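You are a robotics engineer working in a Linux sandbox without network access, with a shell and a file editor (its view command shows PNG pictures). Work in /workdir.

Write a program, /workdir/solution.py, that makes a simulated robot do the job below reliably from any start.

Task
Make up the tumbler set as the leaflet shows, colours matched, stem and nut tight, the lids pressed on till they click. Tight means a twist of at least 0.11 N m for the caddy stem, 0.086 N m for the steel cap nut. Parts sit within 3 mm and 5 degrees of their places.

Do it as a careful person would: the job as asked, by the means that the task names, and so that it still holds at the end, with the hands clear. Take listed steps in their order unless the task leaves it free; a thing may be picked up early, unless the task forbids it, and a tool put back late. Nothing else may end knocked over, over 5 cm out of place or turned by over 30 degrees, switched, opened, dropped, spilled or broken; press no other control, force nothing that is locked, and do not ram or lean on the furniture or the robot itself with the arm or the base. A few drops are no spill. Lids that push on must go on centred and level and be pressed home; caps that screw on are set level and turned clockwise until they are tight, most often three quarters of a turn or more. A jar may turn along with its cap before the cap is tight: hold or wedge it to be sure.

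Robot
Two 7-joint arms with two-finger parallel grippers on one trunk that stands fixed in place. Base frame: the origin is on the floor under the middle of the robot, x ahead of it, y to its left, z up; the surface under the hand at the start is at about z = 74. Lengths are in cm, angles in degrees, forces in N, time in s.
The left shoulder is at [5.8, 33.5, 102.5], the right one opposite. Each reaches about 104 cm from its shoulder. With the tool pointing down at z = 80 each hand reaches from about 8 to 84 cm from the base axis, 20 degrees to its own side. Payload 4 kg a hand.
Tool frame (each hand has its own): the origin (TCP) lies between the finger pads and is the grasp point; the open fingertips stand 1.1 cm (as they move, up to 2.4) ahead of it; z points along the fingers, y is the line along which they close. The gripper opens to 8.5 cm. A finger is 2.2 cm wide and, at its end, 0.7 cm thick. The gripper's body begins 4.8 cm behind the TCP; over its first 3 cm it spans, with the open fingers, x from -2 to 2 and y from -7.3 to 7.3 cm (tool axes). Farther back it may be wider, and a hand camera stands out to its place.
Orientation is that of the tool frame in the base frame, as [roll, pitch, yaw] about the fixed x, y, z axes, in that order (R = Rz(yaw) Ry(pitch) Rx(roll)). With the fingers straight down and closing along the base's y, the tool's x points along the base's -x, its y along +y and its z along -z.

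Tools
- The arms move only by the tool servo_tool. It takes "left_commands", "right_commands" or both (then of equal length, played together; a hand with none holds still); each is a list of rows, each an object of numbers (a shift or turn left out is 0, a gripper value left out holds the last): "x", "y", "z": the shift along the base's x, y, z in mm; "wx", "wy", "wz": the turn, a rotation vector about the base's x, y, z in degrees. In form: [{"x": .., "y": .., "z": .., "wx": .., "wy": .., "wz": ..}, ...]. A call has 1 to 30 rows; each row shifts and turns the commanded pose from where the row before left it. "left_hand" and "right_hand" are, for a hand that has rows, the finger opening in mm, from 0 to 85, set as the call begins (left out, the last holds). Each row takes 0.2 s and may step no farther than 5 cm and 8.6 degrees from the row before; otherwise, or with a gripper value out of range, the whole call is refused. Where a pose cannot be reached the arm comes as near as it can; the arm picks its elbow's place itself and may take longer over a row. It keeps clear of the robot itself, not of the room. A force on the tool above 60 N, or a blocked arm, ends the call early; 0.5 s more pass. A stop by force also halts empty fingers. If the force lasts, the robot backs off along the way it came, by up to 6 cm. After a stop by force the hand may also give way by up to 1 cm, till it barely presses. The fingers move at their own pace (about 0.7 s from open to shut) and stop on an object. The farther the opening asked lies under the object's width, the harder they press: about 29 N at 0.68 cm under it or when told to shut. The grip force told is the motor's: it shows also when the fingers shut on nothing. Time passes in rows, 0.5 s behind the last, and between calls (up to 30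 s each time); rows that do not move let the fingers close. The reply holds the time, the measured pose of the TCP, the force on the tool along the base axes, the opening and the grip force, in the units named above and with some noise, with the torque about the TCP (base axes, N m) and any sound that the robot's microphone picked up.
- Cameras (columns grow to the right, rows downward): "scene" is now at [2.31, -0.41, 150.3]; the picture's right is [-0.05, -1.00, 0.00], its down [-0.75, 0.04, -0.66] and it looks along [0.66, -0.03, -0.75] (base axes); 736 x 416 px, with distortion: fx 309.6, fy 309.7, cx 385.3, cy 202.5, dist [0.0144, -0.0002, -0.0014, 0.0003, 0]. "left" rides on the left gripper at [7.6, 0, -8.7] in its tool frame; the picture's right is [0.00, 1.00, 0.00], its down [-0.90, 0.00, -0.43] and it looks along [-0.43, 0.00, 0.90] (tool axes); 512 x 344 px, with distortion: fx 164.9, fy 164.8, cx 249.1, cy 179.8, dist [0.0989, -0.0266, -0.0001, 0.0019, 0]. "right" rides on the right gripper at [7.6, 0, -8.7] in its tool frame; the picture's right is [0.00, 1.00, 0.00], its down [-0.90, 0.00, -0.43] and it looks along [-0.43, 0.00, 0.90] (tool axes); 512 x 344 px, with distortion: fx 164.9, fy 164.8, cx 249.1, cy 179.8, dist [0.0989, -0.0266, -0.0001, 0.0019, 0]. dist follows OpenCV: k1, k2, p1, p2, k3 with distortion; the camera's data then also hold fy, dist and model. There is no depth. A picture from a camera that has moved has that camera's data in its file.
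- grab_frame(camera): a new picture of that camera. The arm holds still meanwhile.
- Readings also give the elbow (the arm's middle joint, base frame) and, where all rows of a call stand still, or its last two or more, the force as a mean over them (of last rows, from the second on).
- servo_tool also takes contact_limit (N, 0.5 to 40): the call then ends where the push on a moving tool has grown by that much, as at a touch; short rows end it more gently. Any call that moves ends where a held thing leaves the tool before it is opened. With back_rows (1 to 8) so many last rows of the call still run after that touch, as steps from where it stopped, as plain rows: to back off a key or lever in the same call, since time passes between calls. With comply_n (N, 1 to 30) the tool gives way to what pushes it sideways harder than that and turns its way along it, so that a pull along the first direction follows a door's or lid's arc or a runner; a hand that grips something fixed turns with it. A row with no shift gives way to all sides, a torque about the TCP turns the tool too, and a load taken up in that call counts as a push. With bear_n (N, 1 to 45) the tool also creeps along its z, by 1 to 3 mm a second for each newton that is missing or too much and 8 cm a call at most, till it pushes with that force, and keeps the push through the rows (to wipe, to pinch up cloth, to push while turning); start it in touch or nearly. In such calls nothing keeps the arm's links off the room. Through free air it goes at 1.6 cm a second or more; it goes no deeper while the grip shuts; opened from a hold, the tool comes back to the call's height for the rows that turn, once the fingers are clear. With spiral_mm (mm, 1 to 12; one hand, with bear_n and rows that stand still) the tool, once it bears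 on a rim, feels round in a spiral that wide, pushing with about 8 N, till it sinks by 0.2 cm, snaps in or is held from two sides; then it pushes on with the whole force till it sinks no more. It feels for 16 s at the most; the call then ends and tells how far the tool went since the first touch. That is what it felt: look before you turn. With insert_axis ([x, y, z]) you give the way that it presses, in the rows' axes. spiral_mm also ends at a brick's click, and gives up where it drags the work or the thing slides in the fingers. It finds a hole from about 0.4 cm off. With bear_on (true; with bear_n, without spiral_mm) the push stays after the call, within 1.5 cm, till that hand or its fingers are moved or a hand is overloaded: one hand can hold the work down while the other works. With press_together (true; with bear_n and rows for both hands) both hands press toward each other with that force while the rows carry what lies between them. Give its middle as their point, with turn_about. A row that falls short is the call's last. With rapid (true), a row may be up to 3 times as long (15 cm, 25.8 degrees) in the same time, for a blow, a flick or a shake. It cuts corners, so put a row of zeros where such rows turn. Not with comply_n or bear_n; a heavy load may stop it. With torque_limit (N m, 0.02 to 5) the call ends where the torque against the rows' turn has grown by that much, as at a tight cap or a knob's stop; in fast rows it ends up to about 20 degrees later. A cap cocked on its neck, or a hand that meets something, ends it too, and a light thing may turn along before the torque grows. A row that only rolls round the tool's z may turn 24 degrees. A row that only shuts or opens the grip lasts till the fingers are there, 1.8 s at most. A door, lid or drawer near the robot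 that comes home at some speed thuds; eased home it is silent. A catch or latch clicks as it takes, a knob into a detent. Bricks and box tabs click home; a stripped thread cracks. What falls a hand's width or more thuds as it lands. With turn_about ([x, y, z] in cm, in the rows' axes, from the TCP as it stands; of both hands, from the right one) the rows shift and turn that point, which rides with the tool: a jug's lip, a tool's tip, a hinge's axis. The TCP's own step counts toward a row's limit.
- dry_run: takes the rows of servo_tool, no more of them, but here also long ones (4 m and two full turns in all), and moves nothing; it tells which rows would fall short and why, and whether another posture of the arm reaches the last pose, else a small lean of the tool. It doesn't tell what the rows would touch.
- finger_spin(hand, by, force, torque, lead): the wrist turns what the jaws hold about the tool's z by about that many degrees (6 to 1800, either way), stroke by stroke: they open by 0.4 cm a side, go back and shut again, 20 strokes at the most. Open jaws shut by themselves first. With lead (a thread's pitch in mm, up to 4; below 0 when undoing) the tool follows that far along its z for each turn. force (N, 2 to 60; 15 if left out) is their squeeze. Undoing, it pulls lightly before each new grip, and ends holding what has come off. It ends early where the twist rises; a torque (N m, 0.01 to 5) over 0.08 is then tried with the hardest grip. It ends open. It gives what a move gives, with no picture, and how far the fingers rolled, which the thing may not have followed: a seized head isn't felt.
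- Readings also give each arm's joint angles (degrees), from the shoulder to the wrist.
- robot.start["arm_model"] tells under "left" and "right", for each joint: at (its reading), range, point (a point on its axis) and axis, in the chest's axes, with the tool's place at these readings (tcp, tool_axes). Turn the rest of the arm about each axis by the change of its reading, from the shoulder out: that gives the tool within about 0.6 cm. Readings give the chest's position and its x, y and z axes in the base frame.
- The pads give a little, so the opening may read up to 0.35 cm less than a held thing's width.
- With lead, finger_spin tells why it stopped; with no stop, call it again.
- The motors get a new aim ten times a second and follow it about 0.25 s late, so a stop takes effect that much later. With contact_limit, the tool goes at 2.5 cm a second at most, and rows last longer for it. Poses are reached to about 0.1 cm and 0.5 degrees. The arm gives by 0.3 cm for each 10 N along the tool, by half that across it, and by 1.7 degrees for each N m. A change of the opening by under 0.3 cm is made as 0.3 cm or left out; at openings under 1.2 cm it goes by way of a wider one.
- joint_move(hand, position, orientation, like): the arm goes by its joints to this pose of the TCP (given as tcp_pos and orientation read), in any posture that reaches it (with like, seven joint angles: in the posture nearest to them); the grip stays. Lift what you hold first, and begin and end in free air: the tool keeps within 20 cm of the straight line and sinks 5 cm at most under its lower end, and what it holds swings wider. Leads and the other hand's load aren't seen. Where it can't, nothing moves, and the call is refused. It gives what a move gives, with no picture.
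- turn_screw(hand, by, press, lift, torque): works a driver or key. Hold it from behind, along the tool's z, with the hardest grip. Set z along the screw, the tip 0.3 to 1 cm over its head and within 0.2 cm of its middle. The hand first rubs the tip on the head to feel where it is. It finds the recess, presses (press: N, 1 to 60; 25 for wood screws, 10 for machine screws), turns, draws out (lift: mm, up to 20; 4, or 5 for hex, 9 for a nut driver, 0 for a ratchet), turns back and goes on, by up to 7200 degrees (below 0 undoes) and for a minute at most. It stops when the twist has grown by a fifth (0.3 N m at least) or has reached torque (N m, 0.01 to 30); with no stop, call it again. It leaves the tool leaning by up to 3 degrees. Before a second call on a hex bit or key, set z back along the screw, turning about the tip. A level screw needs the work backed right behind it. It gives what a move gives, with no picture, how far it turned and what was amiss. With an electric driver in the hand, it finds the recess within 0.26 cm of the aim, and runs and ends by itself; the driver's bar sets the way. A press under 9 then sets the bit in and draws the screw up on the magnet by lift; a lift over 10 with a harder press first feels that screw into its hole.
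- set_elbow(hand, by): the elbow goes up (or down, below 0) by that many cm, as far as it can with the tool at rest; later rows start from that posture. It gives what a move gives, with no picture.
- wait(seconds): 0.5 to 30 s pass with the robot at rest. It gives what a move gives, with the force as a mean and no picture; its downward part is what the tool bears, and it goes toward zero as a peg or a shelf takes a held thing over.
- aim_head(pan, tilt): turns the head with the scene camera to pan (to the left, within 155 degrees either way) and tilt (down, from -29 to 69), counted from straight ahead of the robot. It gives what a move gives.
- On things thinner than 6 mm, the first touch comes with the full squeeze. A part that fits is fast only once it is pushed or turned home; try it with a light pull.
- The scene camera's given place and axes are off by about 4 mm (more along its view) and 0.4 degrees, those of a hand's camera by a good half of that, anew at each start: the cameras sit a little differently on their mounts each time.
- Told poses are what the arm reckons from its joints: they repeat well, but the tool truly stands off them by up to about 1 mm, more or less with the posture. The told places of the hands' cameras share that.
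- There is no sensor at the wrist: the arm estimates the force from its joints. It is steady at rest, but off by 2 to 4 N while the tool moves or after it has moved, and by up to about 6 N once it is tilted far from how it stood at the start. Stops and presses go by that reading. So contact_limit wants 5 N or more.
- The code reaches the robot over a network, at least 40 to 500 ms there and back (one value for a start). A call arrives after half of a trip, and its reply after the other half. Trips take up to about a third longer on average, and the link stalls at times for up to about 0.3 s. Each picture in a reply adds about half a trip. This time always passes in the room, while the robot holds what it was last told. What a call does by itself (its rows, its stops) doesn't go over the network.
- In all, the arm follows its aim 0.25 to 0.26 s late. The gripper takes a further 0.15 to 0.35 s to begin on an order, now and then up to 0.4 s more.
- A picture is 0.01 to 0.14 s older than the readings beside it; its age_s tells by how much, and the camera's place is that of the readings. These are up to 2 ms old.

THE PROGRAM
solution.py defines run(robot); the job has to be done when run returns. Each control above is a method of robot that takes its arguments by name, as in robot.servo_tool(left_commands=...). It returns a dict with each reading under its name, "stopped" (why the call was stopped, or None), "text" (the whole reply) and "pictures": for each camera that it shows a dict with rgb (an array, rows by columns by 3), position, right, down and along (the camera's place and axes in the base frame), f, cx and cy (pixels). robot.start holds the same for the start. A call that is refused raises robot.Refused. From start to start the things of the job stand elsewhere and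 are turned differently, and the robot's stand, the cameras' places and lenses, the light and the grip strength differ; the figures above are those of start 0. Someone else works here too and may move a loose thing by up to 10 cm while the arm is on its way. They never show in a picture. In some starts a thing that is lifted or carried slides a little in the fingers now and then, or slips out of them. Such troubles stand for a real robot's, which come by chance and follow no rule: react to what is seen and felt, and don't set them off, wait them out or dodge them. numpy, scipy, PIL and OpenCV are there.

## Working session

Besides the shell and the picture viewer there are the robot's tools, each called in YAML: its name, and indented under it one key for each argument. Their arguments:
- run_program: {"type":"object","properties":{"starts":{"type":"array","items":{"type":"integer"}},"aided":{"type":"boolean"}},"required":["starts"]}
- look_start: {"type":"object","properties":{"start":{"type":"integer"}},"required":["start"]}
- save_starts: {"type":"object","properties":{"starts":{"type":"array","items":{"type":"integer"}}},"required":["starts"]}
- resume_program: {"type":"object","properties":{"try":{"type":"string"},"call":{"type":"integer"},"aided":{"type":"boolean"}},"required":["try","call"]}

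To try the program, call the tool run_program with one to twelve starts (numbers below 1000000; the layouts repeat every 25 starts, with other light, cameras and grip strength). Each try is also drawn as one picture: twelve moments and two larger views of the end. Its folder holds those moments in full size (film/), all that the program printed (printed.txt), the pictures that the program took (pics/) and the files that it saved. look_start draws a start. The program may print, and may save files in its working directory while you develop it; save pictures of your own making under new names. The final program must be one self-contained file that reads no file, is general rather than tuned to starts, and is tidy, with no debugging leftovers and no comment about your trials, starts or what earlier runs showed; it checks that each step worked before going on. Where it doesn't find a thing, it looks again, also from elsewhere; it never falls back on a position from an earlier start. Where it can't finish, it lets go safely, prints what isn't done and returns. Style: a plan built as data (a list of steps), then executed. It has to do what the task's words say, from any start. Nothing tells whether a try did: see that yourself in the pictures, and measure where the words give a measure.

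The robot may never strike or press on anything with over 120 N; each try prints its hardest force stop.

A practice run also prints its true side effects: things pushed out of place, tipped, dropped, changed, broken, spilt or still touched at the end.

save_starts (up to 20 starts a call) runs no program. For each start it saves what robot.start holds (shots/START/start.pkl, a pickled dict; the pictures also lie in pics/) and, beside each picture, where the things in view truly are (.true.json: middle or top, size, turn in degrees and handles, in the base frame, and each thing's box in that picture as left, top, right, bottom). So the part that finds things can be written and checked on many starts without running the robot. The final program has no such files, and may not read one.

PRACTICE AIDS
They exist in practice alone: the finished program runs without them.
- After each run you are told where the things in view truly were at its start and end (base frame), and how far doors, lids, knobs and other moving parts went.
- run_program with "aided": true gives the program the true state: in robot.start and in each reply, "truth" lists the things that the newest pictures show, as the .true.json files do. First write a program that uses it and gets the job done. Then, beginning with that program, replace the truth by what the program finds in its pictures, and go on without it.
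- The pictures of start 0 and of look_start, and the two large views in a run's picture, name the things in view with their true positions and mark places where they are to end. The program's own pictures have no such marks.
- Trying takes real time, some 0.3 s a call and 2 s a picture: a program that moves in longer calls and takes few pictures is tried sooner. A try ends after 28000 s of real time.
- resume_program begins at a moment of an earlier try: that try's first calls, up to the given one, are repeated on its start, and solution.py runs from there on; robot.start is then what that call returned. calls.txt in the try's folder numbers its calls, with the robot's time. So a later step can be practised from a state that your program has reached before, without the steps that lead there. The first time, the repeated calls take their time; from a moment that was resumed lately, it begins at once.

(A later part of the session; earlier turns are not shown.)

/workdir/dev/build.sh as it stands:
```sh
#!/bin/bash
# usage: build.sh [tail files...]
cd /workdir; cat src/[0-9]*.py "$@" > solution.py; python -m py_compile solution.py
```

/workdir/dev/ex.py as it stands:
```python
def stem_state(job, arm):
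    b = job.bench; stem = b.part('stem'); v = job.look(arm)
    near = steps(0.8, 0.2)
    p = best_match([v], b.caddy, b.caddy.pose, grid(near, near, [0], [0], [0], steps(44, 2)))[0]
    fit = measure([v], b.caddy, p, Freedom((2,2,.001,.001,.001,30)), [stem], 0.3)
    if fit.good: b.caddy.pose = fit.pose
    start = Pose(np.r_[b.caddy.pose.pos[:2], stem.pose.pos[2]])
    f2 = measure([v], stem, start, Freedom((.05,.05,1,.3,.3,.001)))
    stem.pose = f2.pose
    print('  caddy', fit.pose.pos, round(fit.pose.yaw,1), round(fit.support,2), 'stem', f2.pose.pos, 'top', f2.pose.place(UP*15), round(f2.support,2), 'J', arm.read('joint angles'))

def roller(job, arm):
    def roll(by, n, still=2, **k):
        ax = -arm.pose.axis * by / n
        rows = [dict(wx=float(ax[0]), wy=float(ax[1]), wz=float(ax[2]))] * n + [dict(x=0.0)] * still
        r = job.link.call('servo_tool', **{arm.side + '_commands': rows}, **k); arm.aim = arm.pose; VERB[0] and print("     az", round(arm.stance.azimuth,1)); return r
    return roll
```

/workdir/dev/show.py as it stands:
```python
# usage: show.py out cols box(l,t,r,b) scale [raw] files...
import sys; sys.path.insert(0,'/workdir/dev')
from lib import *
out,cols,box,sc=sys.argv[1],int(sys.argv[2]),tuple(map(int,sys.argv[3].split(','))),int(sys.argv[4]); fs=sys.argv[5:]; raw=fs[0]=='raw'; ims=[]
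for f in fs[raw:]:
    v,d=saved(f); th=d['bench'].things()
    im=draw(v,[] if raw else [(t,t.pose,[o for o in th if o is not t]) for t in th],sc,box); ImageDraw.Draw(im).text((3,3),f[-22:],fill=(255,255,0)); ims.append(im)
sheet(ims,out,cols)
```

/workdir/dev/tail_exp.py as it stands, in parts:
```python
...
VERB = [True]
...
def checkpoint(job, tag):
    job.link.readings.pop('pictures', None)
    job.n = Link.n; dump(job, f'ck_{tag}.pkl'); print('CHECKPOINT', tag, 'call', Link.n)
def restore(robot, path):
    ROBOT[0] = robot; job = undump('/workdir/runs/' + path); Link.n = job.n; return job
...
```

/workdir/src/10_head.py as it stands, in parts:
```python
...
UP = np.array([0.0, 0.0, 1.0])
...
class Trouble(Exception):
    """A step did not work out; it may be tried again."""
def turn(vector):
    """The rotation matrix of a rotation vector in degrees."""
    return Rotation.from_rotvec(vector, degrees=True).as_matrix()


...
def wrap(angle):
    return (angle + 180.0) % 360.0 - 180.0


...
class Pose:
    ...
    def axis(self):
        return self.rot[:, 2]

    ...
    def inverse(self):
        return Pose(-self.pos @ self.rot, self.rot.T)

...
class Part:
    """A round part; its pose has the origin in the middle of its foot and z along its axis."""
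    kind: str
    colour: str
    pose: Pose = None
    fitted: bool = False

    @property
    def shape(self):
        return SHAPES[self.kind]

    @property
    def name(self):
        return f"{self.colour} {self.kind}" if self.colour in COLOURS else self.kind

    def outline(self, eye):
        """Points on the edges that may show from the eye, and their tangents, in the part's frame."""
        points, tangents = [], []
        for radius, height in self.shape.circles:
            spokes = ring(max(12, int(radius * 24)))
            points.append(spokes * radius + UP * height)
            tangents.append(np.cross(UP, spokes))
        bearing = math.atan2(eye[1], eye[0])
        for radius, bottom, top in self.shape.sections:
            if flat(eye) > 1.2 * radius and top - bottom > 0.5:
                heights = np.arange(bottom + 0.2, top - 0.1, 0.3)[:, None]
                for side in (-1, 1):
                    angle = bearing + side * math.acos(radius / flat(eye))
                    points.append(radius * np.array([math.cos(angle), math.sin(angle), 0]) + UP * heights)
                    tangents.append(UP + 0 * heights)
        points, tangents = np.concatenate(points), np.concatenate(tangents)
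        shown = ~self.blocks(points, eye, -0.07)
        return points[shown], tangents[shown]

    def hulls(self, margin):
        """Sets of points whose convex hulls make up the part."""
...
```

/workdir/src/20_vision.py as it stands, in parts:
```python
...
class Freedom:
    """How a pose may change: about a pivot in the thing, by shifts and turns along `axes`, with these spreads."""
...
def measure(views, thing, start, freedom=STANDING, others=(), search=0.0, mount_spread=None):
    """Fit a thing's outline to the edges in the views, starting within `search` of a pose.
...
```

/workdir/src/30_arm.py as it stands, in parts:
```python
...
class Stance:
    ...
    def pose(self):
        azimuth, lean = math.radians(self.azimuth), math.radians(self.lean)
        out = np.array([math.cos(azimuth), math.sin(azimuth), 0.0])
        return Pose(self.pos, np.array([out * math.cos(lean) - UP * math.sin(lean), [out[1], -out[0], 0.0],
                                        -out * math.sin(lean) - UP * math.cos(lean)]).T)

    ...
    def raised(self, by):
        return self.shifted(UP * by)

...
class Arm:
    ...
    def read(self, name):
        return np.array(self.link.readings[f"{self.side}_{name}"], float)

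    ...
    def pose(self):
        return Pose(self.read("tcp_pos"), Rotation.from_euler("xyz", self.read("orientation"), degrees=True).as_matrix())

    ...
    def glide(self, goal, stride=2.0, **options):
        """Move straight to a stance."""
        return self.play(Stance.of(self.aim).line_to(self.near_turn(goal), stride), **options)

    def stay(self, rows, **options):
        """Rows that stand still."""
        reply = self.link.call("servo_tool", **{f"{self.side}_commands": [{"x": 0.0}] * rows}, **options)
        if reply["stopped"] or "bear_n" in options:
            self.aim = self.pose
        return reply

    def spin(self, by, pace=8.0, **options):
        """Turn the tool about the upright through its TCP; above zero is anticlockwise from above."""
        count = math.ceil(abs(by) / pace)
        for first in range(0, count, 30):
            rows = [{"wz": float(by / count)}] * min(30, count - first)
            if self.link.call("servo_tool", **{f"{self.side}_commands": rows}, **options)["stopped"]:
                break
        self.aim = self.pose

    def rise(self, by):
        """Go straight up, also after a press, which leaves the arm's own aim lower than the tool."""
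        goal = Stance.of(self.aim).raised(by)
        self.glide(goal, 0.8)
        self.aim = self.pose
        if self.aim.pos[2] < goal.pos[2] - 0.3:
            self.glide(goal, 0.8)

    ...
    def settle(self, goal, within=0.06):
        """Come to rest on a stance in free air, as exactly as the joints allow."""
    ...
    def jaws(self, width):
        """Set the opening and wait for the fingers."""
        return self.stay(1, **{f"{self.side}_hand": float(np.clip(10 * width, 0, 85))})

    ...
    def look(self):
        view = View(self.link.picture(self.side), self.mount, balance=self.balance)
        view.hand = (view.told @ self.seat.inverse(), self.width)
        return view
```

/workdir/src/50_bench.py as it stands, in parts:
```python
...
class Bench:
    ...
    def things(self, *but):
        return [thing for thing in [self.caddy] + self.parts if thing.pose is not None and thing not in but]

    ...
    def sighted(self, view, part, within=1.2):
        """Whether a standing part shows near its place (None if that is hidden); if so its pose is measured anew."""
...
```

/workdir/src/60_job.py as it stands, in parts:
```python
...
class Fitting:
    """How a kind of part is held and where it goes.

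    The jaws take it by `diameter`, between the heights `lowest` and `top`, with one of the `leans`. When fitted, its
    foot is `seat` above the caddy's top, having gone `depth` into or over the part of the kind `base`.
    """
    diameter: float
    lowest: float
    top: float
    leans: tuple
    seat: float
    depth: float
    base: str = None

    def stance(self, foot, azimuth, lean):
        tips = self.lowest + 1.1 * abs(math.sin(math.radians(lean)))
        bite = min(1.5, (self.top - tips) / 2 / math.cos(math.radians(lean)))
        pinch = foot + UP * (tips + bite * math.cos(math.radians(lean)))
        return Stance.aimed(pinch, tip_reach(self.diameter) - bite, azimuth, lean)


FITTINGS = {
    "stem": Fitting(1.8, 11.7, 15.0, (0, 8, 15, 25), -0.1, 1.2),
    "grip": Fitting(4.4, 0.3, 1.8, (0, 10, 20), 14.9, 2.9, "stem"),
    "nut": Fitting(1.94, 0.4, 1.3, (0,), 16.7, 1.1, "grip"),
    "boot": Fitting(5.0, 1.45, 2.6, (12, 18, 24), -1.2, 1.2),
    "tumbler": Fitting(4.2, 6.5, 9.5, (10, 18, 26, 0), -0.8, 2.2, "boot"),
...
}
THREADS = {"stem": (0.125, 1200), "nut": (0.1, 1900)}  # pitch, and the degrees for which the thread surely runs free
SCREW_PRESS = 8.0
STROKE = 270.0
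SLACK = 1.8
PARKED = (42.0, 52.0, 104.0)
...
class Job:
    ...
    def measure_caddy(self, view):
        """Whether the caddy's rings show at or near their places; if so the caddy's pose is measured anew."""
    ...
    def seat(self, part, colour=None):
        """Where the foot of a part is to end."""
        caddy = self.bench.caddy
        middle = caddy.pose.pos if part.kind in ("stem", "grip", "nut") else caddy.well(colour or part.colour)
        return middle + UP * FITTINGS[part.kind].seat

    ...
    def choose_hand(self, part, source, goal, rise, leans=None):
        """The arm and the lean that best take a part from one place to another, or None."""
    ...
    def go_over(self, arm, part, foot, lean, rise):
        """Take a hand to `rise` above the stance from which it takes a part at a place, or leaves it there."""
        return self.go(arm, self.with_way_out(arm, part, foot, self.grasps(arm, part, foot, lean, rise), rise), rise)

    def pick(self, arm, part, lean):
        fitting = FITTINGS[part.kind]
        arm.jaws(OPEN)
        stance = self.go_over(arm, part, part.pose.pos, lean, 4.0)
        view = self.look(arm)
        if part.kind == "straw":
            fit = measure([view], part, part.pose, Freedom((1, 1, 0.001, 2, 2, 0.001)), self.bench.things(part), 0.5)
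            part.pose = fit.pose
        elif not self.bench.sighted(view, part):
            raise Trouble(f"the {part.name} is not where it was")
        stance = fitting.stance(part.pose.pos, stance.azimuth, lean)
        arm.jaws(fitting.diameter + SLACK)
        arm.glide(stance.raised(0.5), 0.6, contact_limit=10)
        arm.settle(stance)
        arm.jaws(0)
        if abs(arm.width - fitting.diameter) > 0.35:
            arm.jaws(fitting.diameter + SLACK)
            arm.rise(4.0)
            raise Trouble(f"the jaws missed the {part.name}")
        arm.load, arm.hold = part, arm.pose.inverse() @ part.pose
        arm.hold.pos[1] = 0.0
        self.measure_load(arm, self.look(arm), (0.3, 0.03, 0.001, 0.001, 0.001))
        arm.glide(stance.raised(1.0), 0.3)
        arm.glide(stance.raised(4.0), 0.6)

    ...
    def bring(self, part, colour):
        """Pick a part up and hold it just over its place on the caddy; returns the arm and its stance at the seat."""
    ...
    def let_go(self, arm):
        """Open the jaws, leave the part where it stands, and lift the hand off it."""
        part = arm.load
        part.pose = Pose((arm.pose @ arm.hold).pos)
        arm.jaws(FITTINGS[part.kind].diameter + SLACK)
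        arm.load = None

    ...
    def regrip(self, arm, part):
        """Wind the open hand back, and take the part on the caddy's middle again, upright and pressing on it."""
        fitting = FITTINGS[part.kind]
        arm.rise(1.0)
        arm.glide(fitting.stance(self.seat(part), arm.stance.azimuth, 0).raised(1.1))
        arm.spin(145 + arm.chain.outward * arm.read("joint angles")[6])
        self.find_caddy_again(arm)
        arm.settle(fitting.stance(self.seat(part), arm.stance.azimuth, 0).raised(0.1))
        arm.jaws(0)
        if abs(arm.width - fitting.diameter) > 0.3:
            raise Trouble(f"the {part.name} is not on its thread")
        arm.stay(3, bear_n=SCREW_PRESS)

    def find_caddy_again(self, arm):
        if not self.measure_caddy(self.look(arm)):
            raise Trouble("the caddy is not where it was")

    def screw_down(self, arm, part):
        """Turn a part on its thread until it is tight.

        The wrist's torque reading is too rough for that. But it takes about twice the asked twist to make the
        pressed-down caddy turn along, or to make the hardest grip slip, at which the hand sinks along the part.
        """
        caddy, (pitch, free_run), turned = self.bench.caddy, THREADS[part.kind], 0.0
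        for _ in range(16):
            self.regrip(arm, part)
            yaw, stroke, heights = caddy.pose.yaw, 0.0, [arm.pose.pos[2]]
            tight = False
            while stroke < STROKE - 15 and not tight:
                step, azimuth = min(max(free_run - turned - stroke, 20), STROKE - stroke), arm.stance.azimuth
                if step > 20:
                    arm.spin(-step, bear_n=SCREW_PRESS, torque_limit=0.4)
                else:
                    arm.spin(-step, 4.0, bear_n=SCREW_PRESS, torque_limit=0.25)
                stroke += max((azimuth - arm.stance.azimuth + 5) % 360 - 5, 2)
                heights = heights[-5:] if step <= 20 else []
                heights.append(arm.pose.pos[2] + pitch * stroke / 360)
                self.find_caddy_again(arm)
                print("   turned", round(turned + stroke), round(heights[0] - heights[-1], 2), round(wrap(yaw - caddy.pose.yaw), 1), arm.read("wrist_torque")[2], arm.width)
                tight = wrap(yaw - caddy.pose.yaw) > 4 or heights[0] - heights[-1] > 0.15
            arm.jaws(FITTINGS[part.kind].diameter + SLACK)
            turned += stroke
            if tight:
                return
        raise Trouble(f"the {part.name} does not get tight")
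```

resume_program:
  try: "021_start4"
  call: 228

```text
start 4: the program crashed; ended at 710 s after 175 calls; force stops 0; side effects: none; picture: runs/023_start4/film.png
truly, at the start (base frame, cm): tumbler caddy middle [67.6, 0.0, 75.6], turned -90.0 degrees; teal silicone boot middle [66.7, 38.4, 75.9], turned 71.0 degrees; teal tumbler middle [68.4, 25.5, 79.3], turned -90.0 degrees; steel straw middle [74.1, -17.6, 81.7], turned -94.0 degrees; orange silicone boot middle [53.4, 33.5, 75.9], turned -90.0 degrees; orange tumbler middle [76.1, 25.5, 79.3], turned -90.0 degrees; steel straw middle [73.7, -22.8, 81.7], turned -94.0 degrees; green silicone boot middle [60.9, 22.5, 75.9], turned -90.0 degrees; green tumbler middle [55.1, 40.6, 79.3], turned 6.0 degrees; steel straw middle [73.4, -28.0, 81.7], turned -94.0 degrees; purple silicone boot middle [53.5, 24.8, 75.9], turned 165.0 degrees; purple tumbler middle [74.9, 34.6, 79.3], turned 20.0 degrees; steel straw middle [73.0, -33.1, 81.7], turned -94.0 degrees; round caddy grip middle [57.5, -38.8, 75.5], turned 134.0 degrees; teal tumbler lid middle [65.7, -30.0, 75.4], turned 153.0 degrees; orange tumbler lid middle [61.0, -18.1, 75.4], turned -94.0 degrees
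truly, at the end (base frame, cm): tumbler caddy middle [57.5, 0.6, 75.6], turned -95.0 degrees; teal silicone boot middle [66.7, 38.4, 75.9], turned 71.0 degrees; teal tumbler middle [68.4, 25.5, 79.3], turned -90.0 degrees; steel straw middle [74.1, -17.6, 81.7], turned -94.0 degrees; orange silicone boot middle [53.4, 33.5, 75.9], turned -90.0 degrees; orange tumbler middle [76.1, 25.5, 79.3], turned -90.0 degrees; steel straw middle [73.7, -22.8, 81.7], turned -94.0 degrees; green silicone boot middle [60.9, 22.5, 75.9], turned -90.0 degrees; green tumbler middle [55.1, 40.6, 79.3], turned 6.0 degrees; steel straw middle [73.4, -28.0, 81.7], turned -94.0 degrees; purple silicone boot middle [53.6, 24.7, 75.9], turned 163.0 degrees; purple tumbler middle [74.9, 34.6, 79.3], turned 20.0 degrees; steel straw middle [73.0, -33.1, 81.7], turned -94.0 degrees; round caddy grip middle [57.5, 0.7, 92.0], turned -138.0 degrees; teal tumbler lid middle [65.7, -30.0, 75.4], turned 153.0 degrees; orange tumbler lid middle [61.0, -18.1, 75.4], turned -94.0 degrees
 [0.12, 0.11, -0.27] w 1.91 28.7 stopped in row 5 (right hand): the torque grew by the amount asked; the commanded pose is now the measured one
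   turned 2105 0.04 -0.0 -0.27 1.91
360 649.1 servo r {'bear_n': 8.0, 'torque_limit': 0.25} [57.52, 0.54, 95.54] F [-0.7, -0.8, 0.7] T [0.21, 0.09, 0.02] w 1.91 28.7 stopped in row 5 (right hand): the torque grew by the amount asked; the commanded pose is now the measured one
   turned 2124 0.02 -0.1 0.02 1.91
   turned 2144 0.03 -0.0 0.07 1.91
375 671.2 servo r {'bear_n': 8.0, 'torque_limit': 0.25} [57.51, 0.66, 95.77] F [-0.4, -0.5, 1.2] T [0.02, 0.11, -0.25] w 1.88 29.0 stopped in row 3 (right hand): the torque grew by the amount asked; the commanded pose is now the measured one
   turned 2147 0.02 0.0 -0.25 1.88
377 672.6 servo r {'bear_n': 8.0, 'torque_limit': 0.25} [57.51, 0.66, 95.76] F [0.1, 1.1, 0.1] T [-0.09, 0.13, -0.37] w 1.91 28.8 stopped in row 3 (right hand): the torque grew by the amount asked; the commanded pose is now the measured one
   turned 2151 0.03 -0.0 -0.37 1.91
379 674.1 servo r {'bear_n': 8.0, 'torque_limit': 0.25} [57.51, 0.66, 95.75] F [1.3, 0.1, 0.4] T [-0.13, 0.27, -0.15] w 1.91 29.0 stopped in row 2 (right hand): the torque grew by the amount asked; the commanded pose is now the measured one
   turned 2153 0.04 -0.0 -0.15 1.91
381 675.5 servo r {'bear_n': 8.0, 'torque_limit': 0.25} [57.53, 0.63, 95.75] F [0.2, -0.9, 0.3] T [-0.11, 0.17, -0.08] w 1.91 29.2 stopped in row 3 (right hand): the torque grew by the amount asked; the commanded pose is now the measured one
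   turned 2156 0.04 -0.0 -0.08 1.91
   turned 2175 0.17 -0.0 0.0 2.0
Fit(pose=Pose(pos=array([57.51,  0.7 , 92.99]), rot=array([[ 1., -0., -0.],
       [ 0.,  1.,  0.],
       [ 0., -0.,  1.]])), support=0.6296296296296297, points=27)
CHECKPOINT nut call 389
Traceback (most recent call last):
  File "solution.py", line 1517, in run
    arm, seated = job.bring(boot, None); print(arm.side, seated, arm.hold.pos, arm.hold.axis)
                  ~~~~~~~~~^^^^^^^^^^^^
  File "solution.py", line 1373, in bring
    self.pick(arm, part, lean)
    ~~~~~~~~~^^^^^^^^^^^^^^^^^
  File "solution.py", line 1323, in pick
    raise Trouble(f"the jaws missed the {part.name}")
<run_path>.Trouble: the jaws missed the purple boot
```

```bash
cd /workdir && grep turned runs/023_start4/printed.txt | tr -s ' ' | tr '\n' ';'; echo; grep -c stopped runs/023_start4/printed.txt; ls runs/023_start4/v* | tail -3; python dev/show.py /tmp/a.png 2 100,60,400,300 2 $(ls runs/023_start4/v* | tail -2)
```

```text
 turned 270 0.0 -0.0 -0.14 1.91; turned 540 0.0 -0.0 -0.09 1.88; turned 810 0.0 -0.1 -0.12 2.0; turned 1080 0.0 -0.0 -0.11 1.91; turned 1349 0.0 -0.1 -0.16 2.0; turned 1619 0.0 -0.1 -0.16 1.91; turned 1889 0.0 -0.1 -0.11 1.97; turned 1908 0.0 0.0 -0.14 1.97; turned 1928 0.02 0.0 -0.04 1.97; turned 1948 0.02 -0.1 -0.06 1.97; turned 1968 0.04 -0.0 -0.27 1.97; turned 1988 0.07 0.0 -0.12 1.91; turned 2008 0.07 0.0 -0.11 1.91; turned 2028 0.06 0.0 -0.06 1.91; turned 2048 0.05 -0.0 -0.04 1.91; turned 2068 0.05 0.0 -0.36 1.91; turned 2088 0.04 0.1 -0.26 1.91; turned 2105 0.04 -0.0 -0.27 1.91; turned 2124 0.02 -0.1 0.02 1.91; turned 2144 0.03 -0.0 0.07 1.91; turned 2147 0.02 0.0 -0.25 1.88; turned 2151 0.03 -0.0 -0.37 1.91; turned 2153 0.04 -0.0 -0.15 1.91; turned 2156 0.04 -0.0 -0.08 1.91; turned 2175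 0.17 -0.0 0.0 2.0;
7
runs/023_start4/v384.pkl
runs/023_start4/v388.pkl
runs/023_start4/v396.pkl
```

View /tmp/a.png

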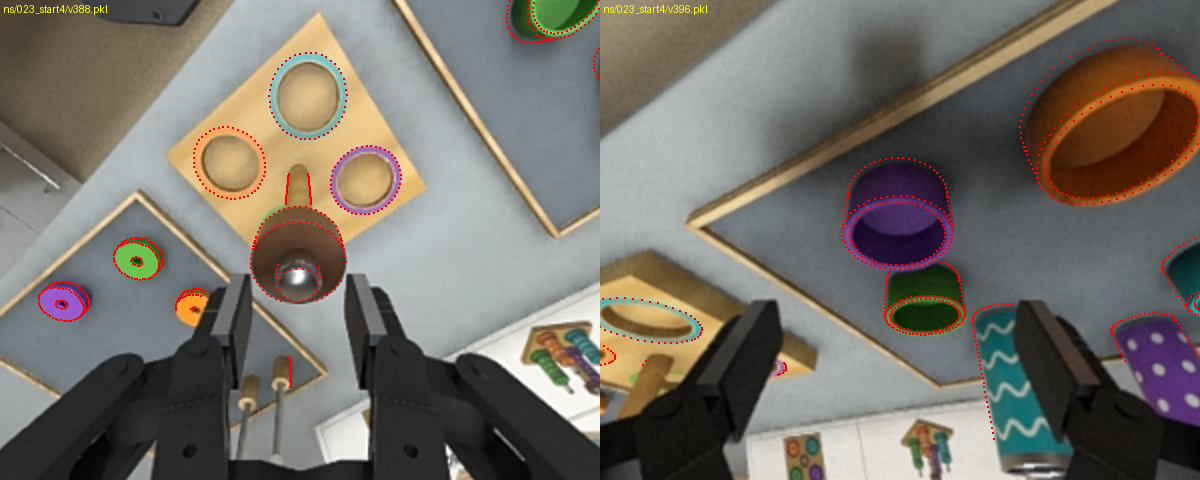

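```bash
cd /workdir
python - <<'E'
p='src/60_job.py'; s=open(p).read()
a=s.index('    def screw_down')
s=s[:a]+'''    def stroke(self, arm, part, free_run):
        """Turn the held part clockwise, in short steps once the `free_run` is over, until something else gives.

        Returns how far the hand turned and what gave: "caddy" if that turned along, "grip" if the jaws slipped
        (at which the hand sinks faster than the thread), else None.
        """
        caddy, pitch = self.bench.caddy, THREADS[part.kind][0]
        yaw, turned, heights = caddy.pose.yaw, 0.0, [arm.pose.pos[2]]
        while turned < STROKE - SHORT_STEP:
            step, azimuth = min(max(free_run - turned, SHORT_STEP), STROKE - turned), arm.stance.azimuth
            arm.spin(-step, bear_n=SCREW_PRESS, torque_limit=0.5)
            turned += max((azimuth - arm.stance.azimuth + 10) % 360 - 10, 5)
            heights = (heights[-5:] if step == SHORT_STEP else []) + [arm.pose.pos[2] + pitch * turned / 360]
            self.find_caddy_again(arm)
            print("   turned", round(turned), round(heights[0] - heights[-1], 2), round(wrap(yaw - caddy.pose.yaw), 1), arm.read("wrist_torque")[2], arm.width)
            if wrap(yaw - caddy.pose.yaw) > 4:
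                return turned, "caddy"
            if heights[0] - heights[-1] > 0.1:
                return turned, "grip"
        return turned, None

    def screw_down(self, arm, part):
        """Turn a part on its thread until it is tight.

        The wrist's torque reading is too rough to tell. But it takes about twice the asked twist to make the
        pressed-down caddy turn along, or to make the hardest grip slip; a slip counts once it comes again at once.
        """
        free_run, slipped = THREADS[part.kind][1], False
        for _ in range(14):
            self.regrip(arm, part)
            turned, gave = self.stroke(arm, part, free_run)
            arm.jaws(FITTINGS[part.kind].diameter + SLACK)
            if gave == "caddy" or gave and slipped and turned < 7 * SHORT_STEP:
                return
            free_run, slipped = free_run - turned, gave == "grip"
        raise Trouble(f"the {part.name} does not get tight")
'''
s=s.replace('(0.125, 1200), "nut": (0.1, 1900)','(0.125, 1330), "nut": (0.1, 2030)').replace('STROKE = 270.0\n','STROKE, SHORT_STEP = 270.0, 16.0\n')
s=s.replace('''raised(0.1))
        arm.jaws(0)''','''raised(0.1))
        arm.spin(-8)
        arm.jaws(0)''').replace('arm.spin(145 +','arm.spin(150 +')
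s=s.replace('def spin(self, by, pace=8.0, **options)','def spin(self, by, **options)')
open(p,'w').write(s)
p='src/30_arm.py'; s=open(p).read()
s=s.replace('def spin(self, by, pace=8.0, **options)','def spin(self, by, **options)').replace('abs(by) / pace','abs(by) / 8')
open(p,'w').write(s)
E
cat > dev/e16.py <<'E'
def run(robot):
    job = restore(robot, '023_start4/ck_nut.pkl'); b = job.bench; VERB[0] = 0
    part = b.part('boot', 'purple'); fitting = FITTINGS['boot']
    arm, lean = job.choose_hand(part, part.pose.pos, job.seat(part), 2.4); print(arm.side, lean)
    stance = job.go_over(arm, part, part.pose.pos, lean, 4.0)
    print(b.sighted(job.look(arm), part), part.pose.pos)
    stance = fitting.stance(part.pose.pos, stance.azimuth, lean)
    arm.jaws(fitting.diameter + SLACK); arm.settle(stance); job.look(arm); VERB[0] = 2
    for w in (5.3, 4.9, 4.6, 4.3, 3.9, 0):
        arm.jaws(w); job.look(arm)
E
dev/build.sh dev/tail_exp.py dev/ex.py dev/e16.py
```

```text
(no output)
```

resume_program:
  try: "023_start4"
  call: 389

```text
start 4: the program ran to its end; ended at 712 s after 21 calls; force stops 0; side effects: tb boot purple is still touched; picture: runs/024_start4/film.png
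truly, at the start (base frame, cm): tumbler caddy middle [67.6, 0.0, 75.6], turned -90.0 degrees; teal silicone boot middle [66.7, 38.4, 75.9], turned 71.0 degrees; teal tumbler middle [68.4, 25.5, 79.3], turned -90.0 degrees; steel straw middle [74.1, -17.6, 81.7], turned -94.0 degrees; orange silicone boot middle [53.4, 33.5, 75.9], turned -90.0 degrees; orange tumbler middle [76.1, 25.5, 79.3], turned -90.0 degrees; steel straw middle [73.7, -22.8, 81.7], turned -94.0 degrees; green silicone boot middle [60.9, 22.5, 75.9], turned -90.0 degrees; green tumbler middle [55.1, 40.6, 79.3], turned 6.0 degrees; steel straw middle [73.4, -28.0, 81.7], turned -94.0 degrees; purple silicone boot middle [53.5, 24.8, 75.9], turned 165.0 degrees; purple tumbler middle [74.9, 34.6, 79.3], turned 20.0 degrees; steel straw middle [73.0, -33.1, 81.7], turned -94.0 degrees; round caddy grip middle [57.5, -38.8, 75.5], turned 134.0 degrees; teal tumbler lid middle [65.7, -30.0, 75.4], turned 153.0 degrees; orange tumbler lid middle [61.0, -18.1, 75.4], turned -94.0 degrees
truly, at the end (base frame, cm): tumbler caddy middle [57.5, 0.6, 75.6], turned -95.0 degrees; teal silicone boot middle [66.7, 38.4, 75.9], turned 71.0 degrees; teal tumbler middle [68.4, 25.5, 79.3], turned -90.0 degrees; steel straw middle [74.1, -17.6, 81.7], turned -94.0 degrees; orange silicone boot middle [53.4, 33.5, 75.9], turned -90.0 degrees; orange tumbler middle [76.1, 25.5, 79.3], turned -90.0 degrees; steel straw middle [73.7, -22.8, 81.7], turned -94.0 degrees; green silicone boot middle [60.9, 22.5, 75.9], turned -90.0 degrees; green tumbler middle [55.1, 40.6, 79.3], turned 6.0 degrees; steel straw middle [73.4, -28.0, 81.7], turned -94.0 degrees; purple silicone boot middle [53.5, 24.7, 75.9],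 turned 164.0 degrees; purple tumbler middle [74.9, 34.6, 79.3], turned 20.0 degrees; steel straw middle [73.0, -33.1, 81.7], turned -94.0 degrees; round caddy grip middle [57.5, 0.7, 92.0], turned -138.0 degrees; teal tumbler lid middle [65.7, -30.0, 75.4], turned 153.0 degrees; orange tumbler lid middle [61.0, -18.1, 75.4], turned -94.0 degrees
left 24
True [53.67 24.71 74.6 ]
399 703.4 servo l {'left_hand': 53.0} [53.12, 25.03, 78.4] F [2.3, -1.4, 1.5] T [0.21, 0.53, -0.03] w 5.31 0.0 
401 704.8 servo l {'left_hand': 49.0} [53.12, 25.04, 78.4] F [2.3, -1.4, 1.5] T [0.23, 0.54, -0.03] w 4.93 0.0 
403 706.5 servo l {'left_hand': 46.0} [53.12, 25.04, 78.43] F [1.6, -1.0, 3.7] T [0.28, 0.36, 0.02] w 4.64 9.0 
405 708.1 servo l {'left_hand': 43.0} [53.12, 25.05, 78.45] F [2.1, -1.6, 2.1] T [0.26, 0.48, -0.08] w 4.35 3.4 
407 710.1 servo l {'left_hand': 39.0} [53.13, 25.07, 78.48] F [2.1, -1.2, 4.3] T [0.19, 0.51, -0.08] w 4.09 6.3 
409 711.7 servo l {'left_hand': 0.0} [53.1, 25.07, 78.51] F [2.0, -1.3, 4.8] T [0.24, 0.53, -0.08] w 3.39 25.8
```

```bash
cd /workdir && python dev/show.py /tmp/a.png 4 180,110,320,240 3 $(ls runs/024_start4/v* | tail -7)
```

```text
(no output)
```

View /tmp/a.png

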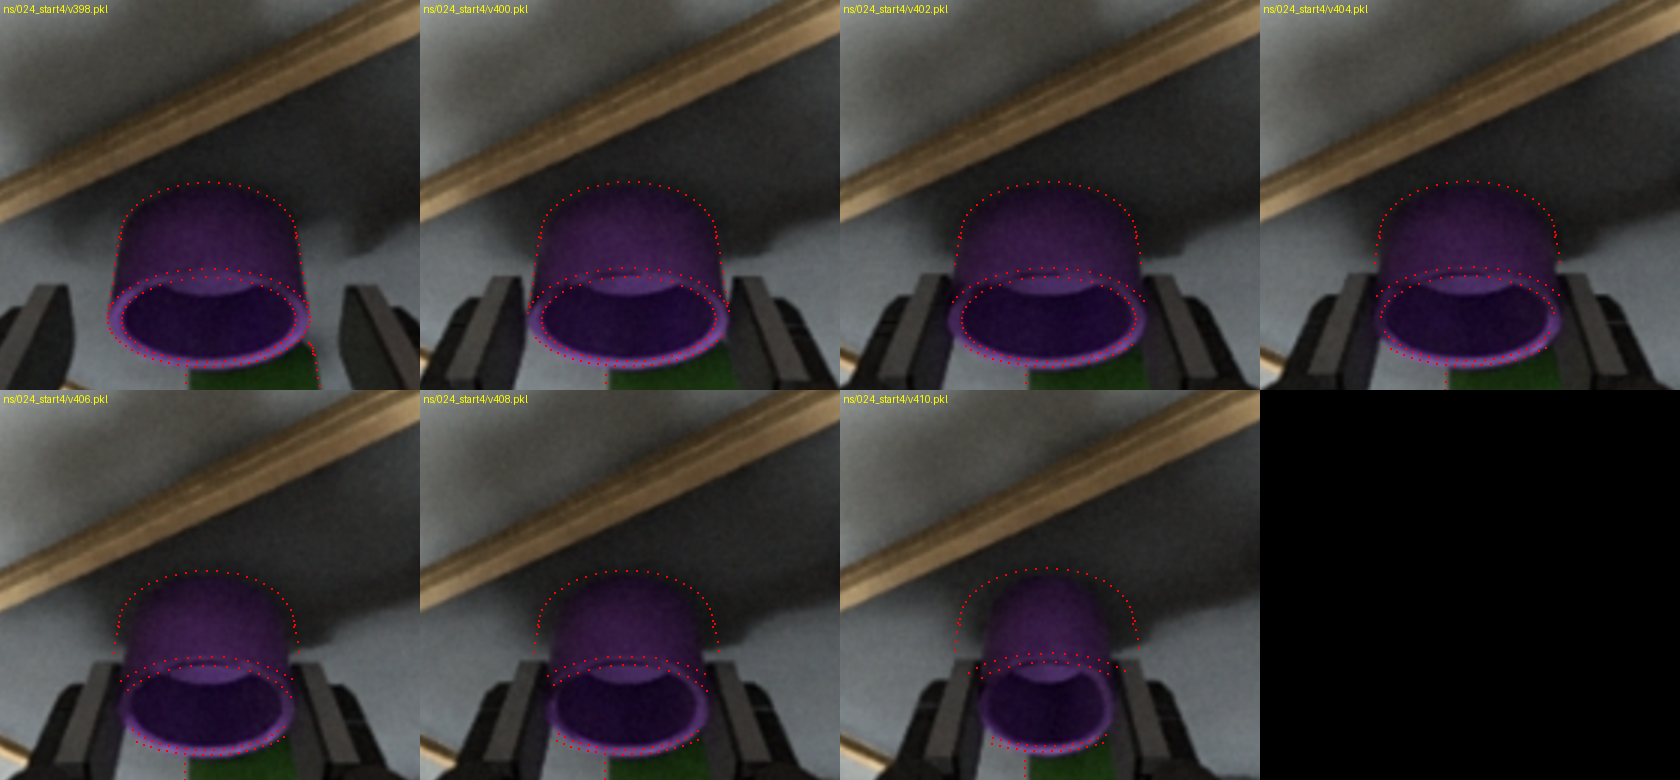

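```bash
cd /workdir
python - <<'E'
p='src/10_head.py'; s=open(p).read()
s=s.replace('''    """A round part; its pose has the origin in the middle of its foot and z along its axis."""
    kind: str
    colour: str
    pose: Pose = None
    fitted: bool = False
''','''    """A round part; its pose has the origin in the middle of its foot and z along its axis.

    In a grip, `squash` is the share of its width that is left along its y.
    """
    kind: str
    colour: str
    pose: Pose = None
    fitted: bool = False
    squash: float = 1.0
''')
s=s.replace("        return points[shown], tangents[shown]\n\n    def hulls","        return points[shown] * [1, self.squash, 1], tangents[shown] * [1, self.squash, 1]\n\n    def hulls")
open(p,'w').write(s)
p='src/60_job.py'; s=open(p).read()
s=s.replace('''    base: str = None

''','''    base: str = None
    squeeze: float = 0.0

''').replace('Fitting(5.0, 1.45, 2.6, (12, 18, 24), -1.2, 1.2)','Fitting(5.0, 1.55, 2.6, (12, 18, 24), -1.2, 1.2, squeeze=3.7)')
s=s.replace('''        arm.jaws(0)
        if abs(arm.width - fitting.diameter) > 0.35:
            arm.jaws(fitting.diameter + SLACK)''','''        arm.jaws(fitting.squeeze)
        if abs(arm.width - (fitting.squeeze or fitting.diameter)) > 0.4 or arm.read("grasp_force") < 2:
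            arm.jaws(fitting.diameter + SLACK)''')
s=s.replace('''        arm.load, arm.hold = part, arm.pose.inverse() @ part.pose
''','''        part.pose = Pose(part.pose.pos, turn(UP * stance.azimuth))
        part.squash = min(1.0, (arm.width + 0.1) / fitting.diameter)
        arm.load, arm.hold = part, arm.pose.inverse() @ part.pose
''')
s=s.replace("        part.pose = Pose((arm.pose @ arm.hold).pos)\n","        part.pose, part.squash = Pose((arm.pose @ arm.hold).pos), 1.0\n")
open(p,'w').write(s)
E
cat >> dev/ex.py <<'E'
def check(job, arm, part, colour=None):
    b = job.bench; v = job.look(arm); job.measure_caddy(v)
    f = measure([v], part, Pose(job.seat(part, colour)), Freedom((.1, .1, .5, .5, .5, .001)), [t for t in b.things(part) if t.pose.pos[2] > 70])
    print('  check', part.name, f.pose.pos - job.seat(part, colour), round(f.pose.tilt, 1), round(f.support, 2), f.points)
def simple(job, part, colour=None, press=8):
    VERB[0] = 0; fitting = FITTINGS[part.kind]
    arm, seated = job.bring(part, colour); print(part.name, arm.side, seated, arm.width, arm.read('grasp_force'))
    checkpoint(job, 'over_' + part.name.replace(' ', '_')); VERB[0] = 1
    arm.glide(seated.raised(-0.6), 0.2, contact_limit=6); print('  left', arm.pose.pos - seated.pos)
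    if arm.pose.pos[2] > seated.pos[2] + 0.45:
        job.look(arm)
        arm.stay(3, bear_n=press, spiral_mm=4, insert_axis=[0, 0, -1]); print('  left', arm.pose.pos - seated.pos)
    VERB[0] = 0
    job.let_go(arm); arm.rise(3.0); part.fitted = True; part.pose = Pose(job.seat(part, colour)); check(job, arm, part, colour)
    checkpoint(job, part.name.replace(' ', '_'))
E
cat > dev/e17.py <<'E'
def run(robot):
    job = restore(robot, '023_start4/ck_nut.pkl'); b = job.bench
    for c in b.caddy.colours: simple(job, b.part('boot', c))
    simple(job, b.part('tumbler', 'purple'))
E
dev/build.sh dev/tail_exp.py dev/ex.py dev/e17.py
```

```text
(no output)
```

resume_program:
  try: "023_start4"
  call: 389

```text
start 4: the program crashed; ended at 788 s after 46 calls; force stops 0; side effects: none; picture: runs/025_start4/film.png
truly, at the start (base frame, cm): tumbler caddy middle [67.6, 0.0, 75.6], turned -90.0 degrees; teal silicone boot middle [66.7, 38.4, 75.9], turned 71.0 degrees; teal tumbler middle [68.4, 25.5, 79.3], turned -90.0 degrees; steel straw middle [74.1, -17.6, 81.7], turned -94.0 degrees; orange silicone boot middle [53.4, 33.5, 75.9], turned -90.0 degrees; orange tumbler middle [76.1, 25.5, 79.3], turned -90.0 degrees; steel straw middle [73.7, -22.8, 81.7], turned -94.0 degrees; green silicone boot middle [60.9, 22.5, 75.9], turned -90.0 degrees; green tumbler middle [55.1, 40.6, 79.3], turned 6.0 degrees; steel straw middle [73.4, -28.0, 81.7], turned -94.0 degrees; purple silicone boot middle [53.5, 24.8, 75.9], turned 165.0 degrees; purple tumbler middle [74.9, 34.6, 79.3], turned 20.0 degrees; steel straw middle [73.0, -33.1, 81.7], turned -94.0 degrees; round caddy grip middle [57.5, -38.8, 75.5], turned 134.0 degrees; teal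 tumbler lid middle [65.7, -30.0, 75.4], turned 153.0 degrees; orange tumbler lid middle [61.0, -18.1, 75.4], turned -94.0 degrees
truly, at the end (base frame, cm): tumbler caddy middle [57.5, 0.6, 75.6], turned -95.0 degrees; teal silicone boot middle [66.7, 38.4, 75.9], turned 71.0 degrees; teal tumbler middle [68.4, 25.5, 79.3], turned -90.0 degrees; steel straw middle [74.1, -17.6, 81.7], turned -94.0 degrees; orange silicone boot middle [53.4, 33.5, 75.9], turned -90.0 degrees; orange tumbler middle [76.1, 25.5, 79.3], turned -90.0 degrees; steel straw middle [73.7, -22.8, 81.7], turned -94.0 degrees; green silicone boot middle [53.6, 15.3, 76.4], turned -92.0 degrees; green tumbler middle [55.1, 40.6, 79.3], turned 6.0 degrees; steel straw middle [73.4, -28.0, 81.7], turned -94.0 degrees; purple silicone boot middle [62.3, 4.6, 76.5], turned 64.0 degrees; purple tumbler middle [74.9, 34.6, 79.3], turned 20.0 degrees; steel straw middle [73.0, -33.1, 81.7], turned -94.0 degrees; teal tumbler lid middle [65.7, -30.0, 75.4], turned 153.0 degrees; orange tumbler lid middle [61.0, -18.1, 75.4], turned -94.0 degrees; green tumbler lid middle [53.1, -17.6, 75.4], turned -94.0 degrees
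load purple boot 0.45 132 [ 0.05 -0.02 -0.  ] 0.09
load purple boot 0.55 131 [ 0.08 -0.01 -0.08] 0.46
purple boot left Stance(pos=array([62.86,  5.12, 79.05]), azimuth=50.0, lean=23.632348790481892) 3.92 7.7
CHECKPOINT over_purple_boot call 411
412 737.1 servo l {'contact_limit': 6} [62.85, 5.13, 79.21] F [0.2, -0.2, 1.3] T [0.16, -0.01, -0.04] w 3.92 8.6 stopped in row 11 (left hand): the force on the tool changed by as much as was asked
  left [-0.01  0.01  0.16]
  check purple boot [-0.04 -0.07  0.16] 0.3 0.8 119
CHECKPOINT purple_boot call 415
load green boot 0.58 132 [0.04 0.01 0.  ] 0.04
435 787.6 servo r {} [47.59, 8.95, 82.51] F [0.5, -0.7, 2.4] T [0.03, 0.38, -0.13] w 3.6 0.1 stopped in row 7 (right hand): the held thing left the tool; the commanded pose is now the measured one
Traceback (most recent call last):
  File "solution.py", line 1540, in run
    for c in b.caddy.colours: simple(job, b.part('boot', c))
                              ~~~~~~^^^^^^^^^^^^^^^^^^^^^^^^
  File "solution.py", line 1529, in simple
    arm, seated = job.bring(part, colour); print(part.name, arm.side, seated, arm.width, arm.read('grasp_force'))
                  ~~~~~~~~~^^^^^^^^^^^^^^
  File "solution.py", line 1381, in bring
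    stance = self.go_over(arm, part, self.seat(part, colour), lean, rise)
  File "solution.py", line 1308, in go_over
    return self.go(arm, self.with_way_out(arm, part, foot, self.grasps(arm, part, foot, lean, rise), rise), rise)
           ~~~~~~~^^^^^^^^^^^^^^^^^^^^^^^^^^^^^^^^^^^^^^^^^^^^^^^^^^^^^^^^^^^^^^^^^^^^^^^^^^^^^^^^^^^^^^^^^^^^^^^
  File "solution.py", line 1139, in go
    if arm.chain.ease(stance.raised(rise)) > 0 and travel(room, arm, stance.raised(rise), then=[stance]):
                                                   ~~~~~~^^^^^^^^^^^^^^^^^^^^^^^^^^^^^^^^^^^^^^^^^^^^^^^
  File "solution.py", line 1003, in travel
    arm.sweep(legs[0])
    ~~~~~~~~~^^^^^^^^^
  File "solution.py", line 836, in sweep
    raise Trouble(f"the {self.side} hand did not get through: {stopped or 'out of reach'}")
<run_path>.Trouble: the right hand did not get through: stopped in row 7 (right hand): the held thing left the tool; the commanded pose is now the measured one
```

```bash
cd /workdir && head -32 runs/025_start4/printed.txt | cut -c1-220
```

```text
load purple boot 0.45 132 [ 0.05 -0.02 -0.  ] 0.09
load purple boot 0.55 131 [ 0.08 -0.01 -0.08] 0.46
purple boot left Stance(pos=array([62.86,  5.12, 79.05]), azimuth=50.0, lean=23.632348790481892) 3.92 7.7
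CHECKPOINT over_purple_boot call 411
412 737.1 servo l {'contact_limit': 6} [62.85, 5.13, 79.21] F [0.2, -0.2, 1.3] T [0.16, -0.01, -0.04] w 3.92 8.6 stopped in row 11 (left hand): the force on the tool changed by as much as was asked
  left [-0.01  0.01  0.16]
  check purple boot [-0.04 -0.07  0.16] 0.3 0.8 119
CHECKPOINT purple_boot call 415
load green boot 0.58 132 [0.04 0.01 0.  ] 0.04
435 787.6 servo r {} [47.59, 8.95, 82.51] F [0.5, -0.7, 2.4] T [0.03, 0.38, -0.13] w 3.6 0.1 stopped in row 7 (right hand): the held thing left the tool; the commanded pose is now the measured one
Traceback (most recent call last):
  File "solution.py", line 1540, in run
    for c in b.caddy.colours: simple(job, b.part('boot', c))
                              ~~~~~~^^^^^^^^^^^^^^^^^^^^^^^^
  File "solution.py", line 1529, in simple
    arm, seated = job.bring(part, colour); print(part.name, arm.side, seated, arm.width, arm.read('grasp_force'))
                  ~~~~~~~~~^^^^^^^^^^^^^^
  File "solution.py", line 1381, in bring
    stance = self.go_over(arm, part, self.seat(part, colour), lean, rise)
  File "solution.py", line 1308, in go_over
    return self.go(arm, self.with_way_out(arm, part, foot, self.grasps(arm, part, foot, lean, rise), rise), rise)
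           ~~~~~~~^^^^^^^^^^^^^^^^^^^^^^^^^^^^^^^^^^^^^^^^^^^^^^^^^^^^^^^^^^^^^^^^^^^^^^^^^^^^^^^^^^^^^^^^^^^^^^^
  File "solution.py", line 1139, in go
    if arm.chain.ease(stance.raised(rise)) > 0 and travel(room, arm, stance.raised(rise), then=[stance]):
                                                   ~~~~~~^^^^^^^^^^^^^^^^^^^^^^^^^^^^^^^^^^^^^^^^^^^^^^^
  File "solution.py", line 1003, in travel
    arm.sweep(legs[0])
    ~~~~~~~~~^^^^^^^^^
```

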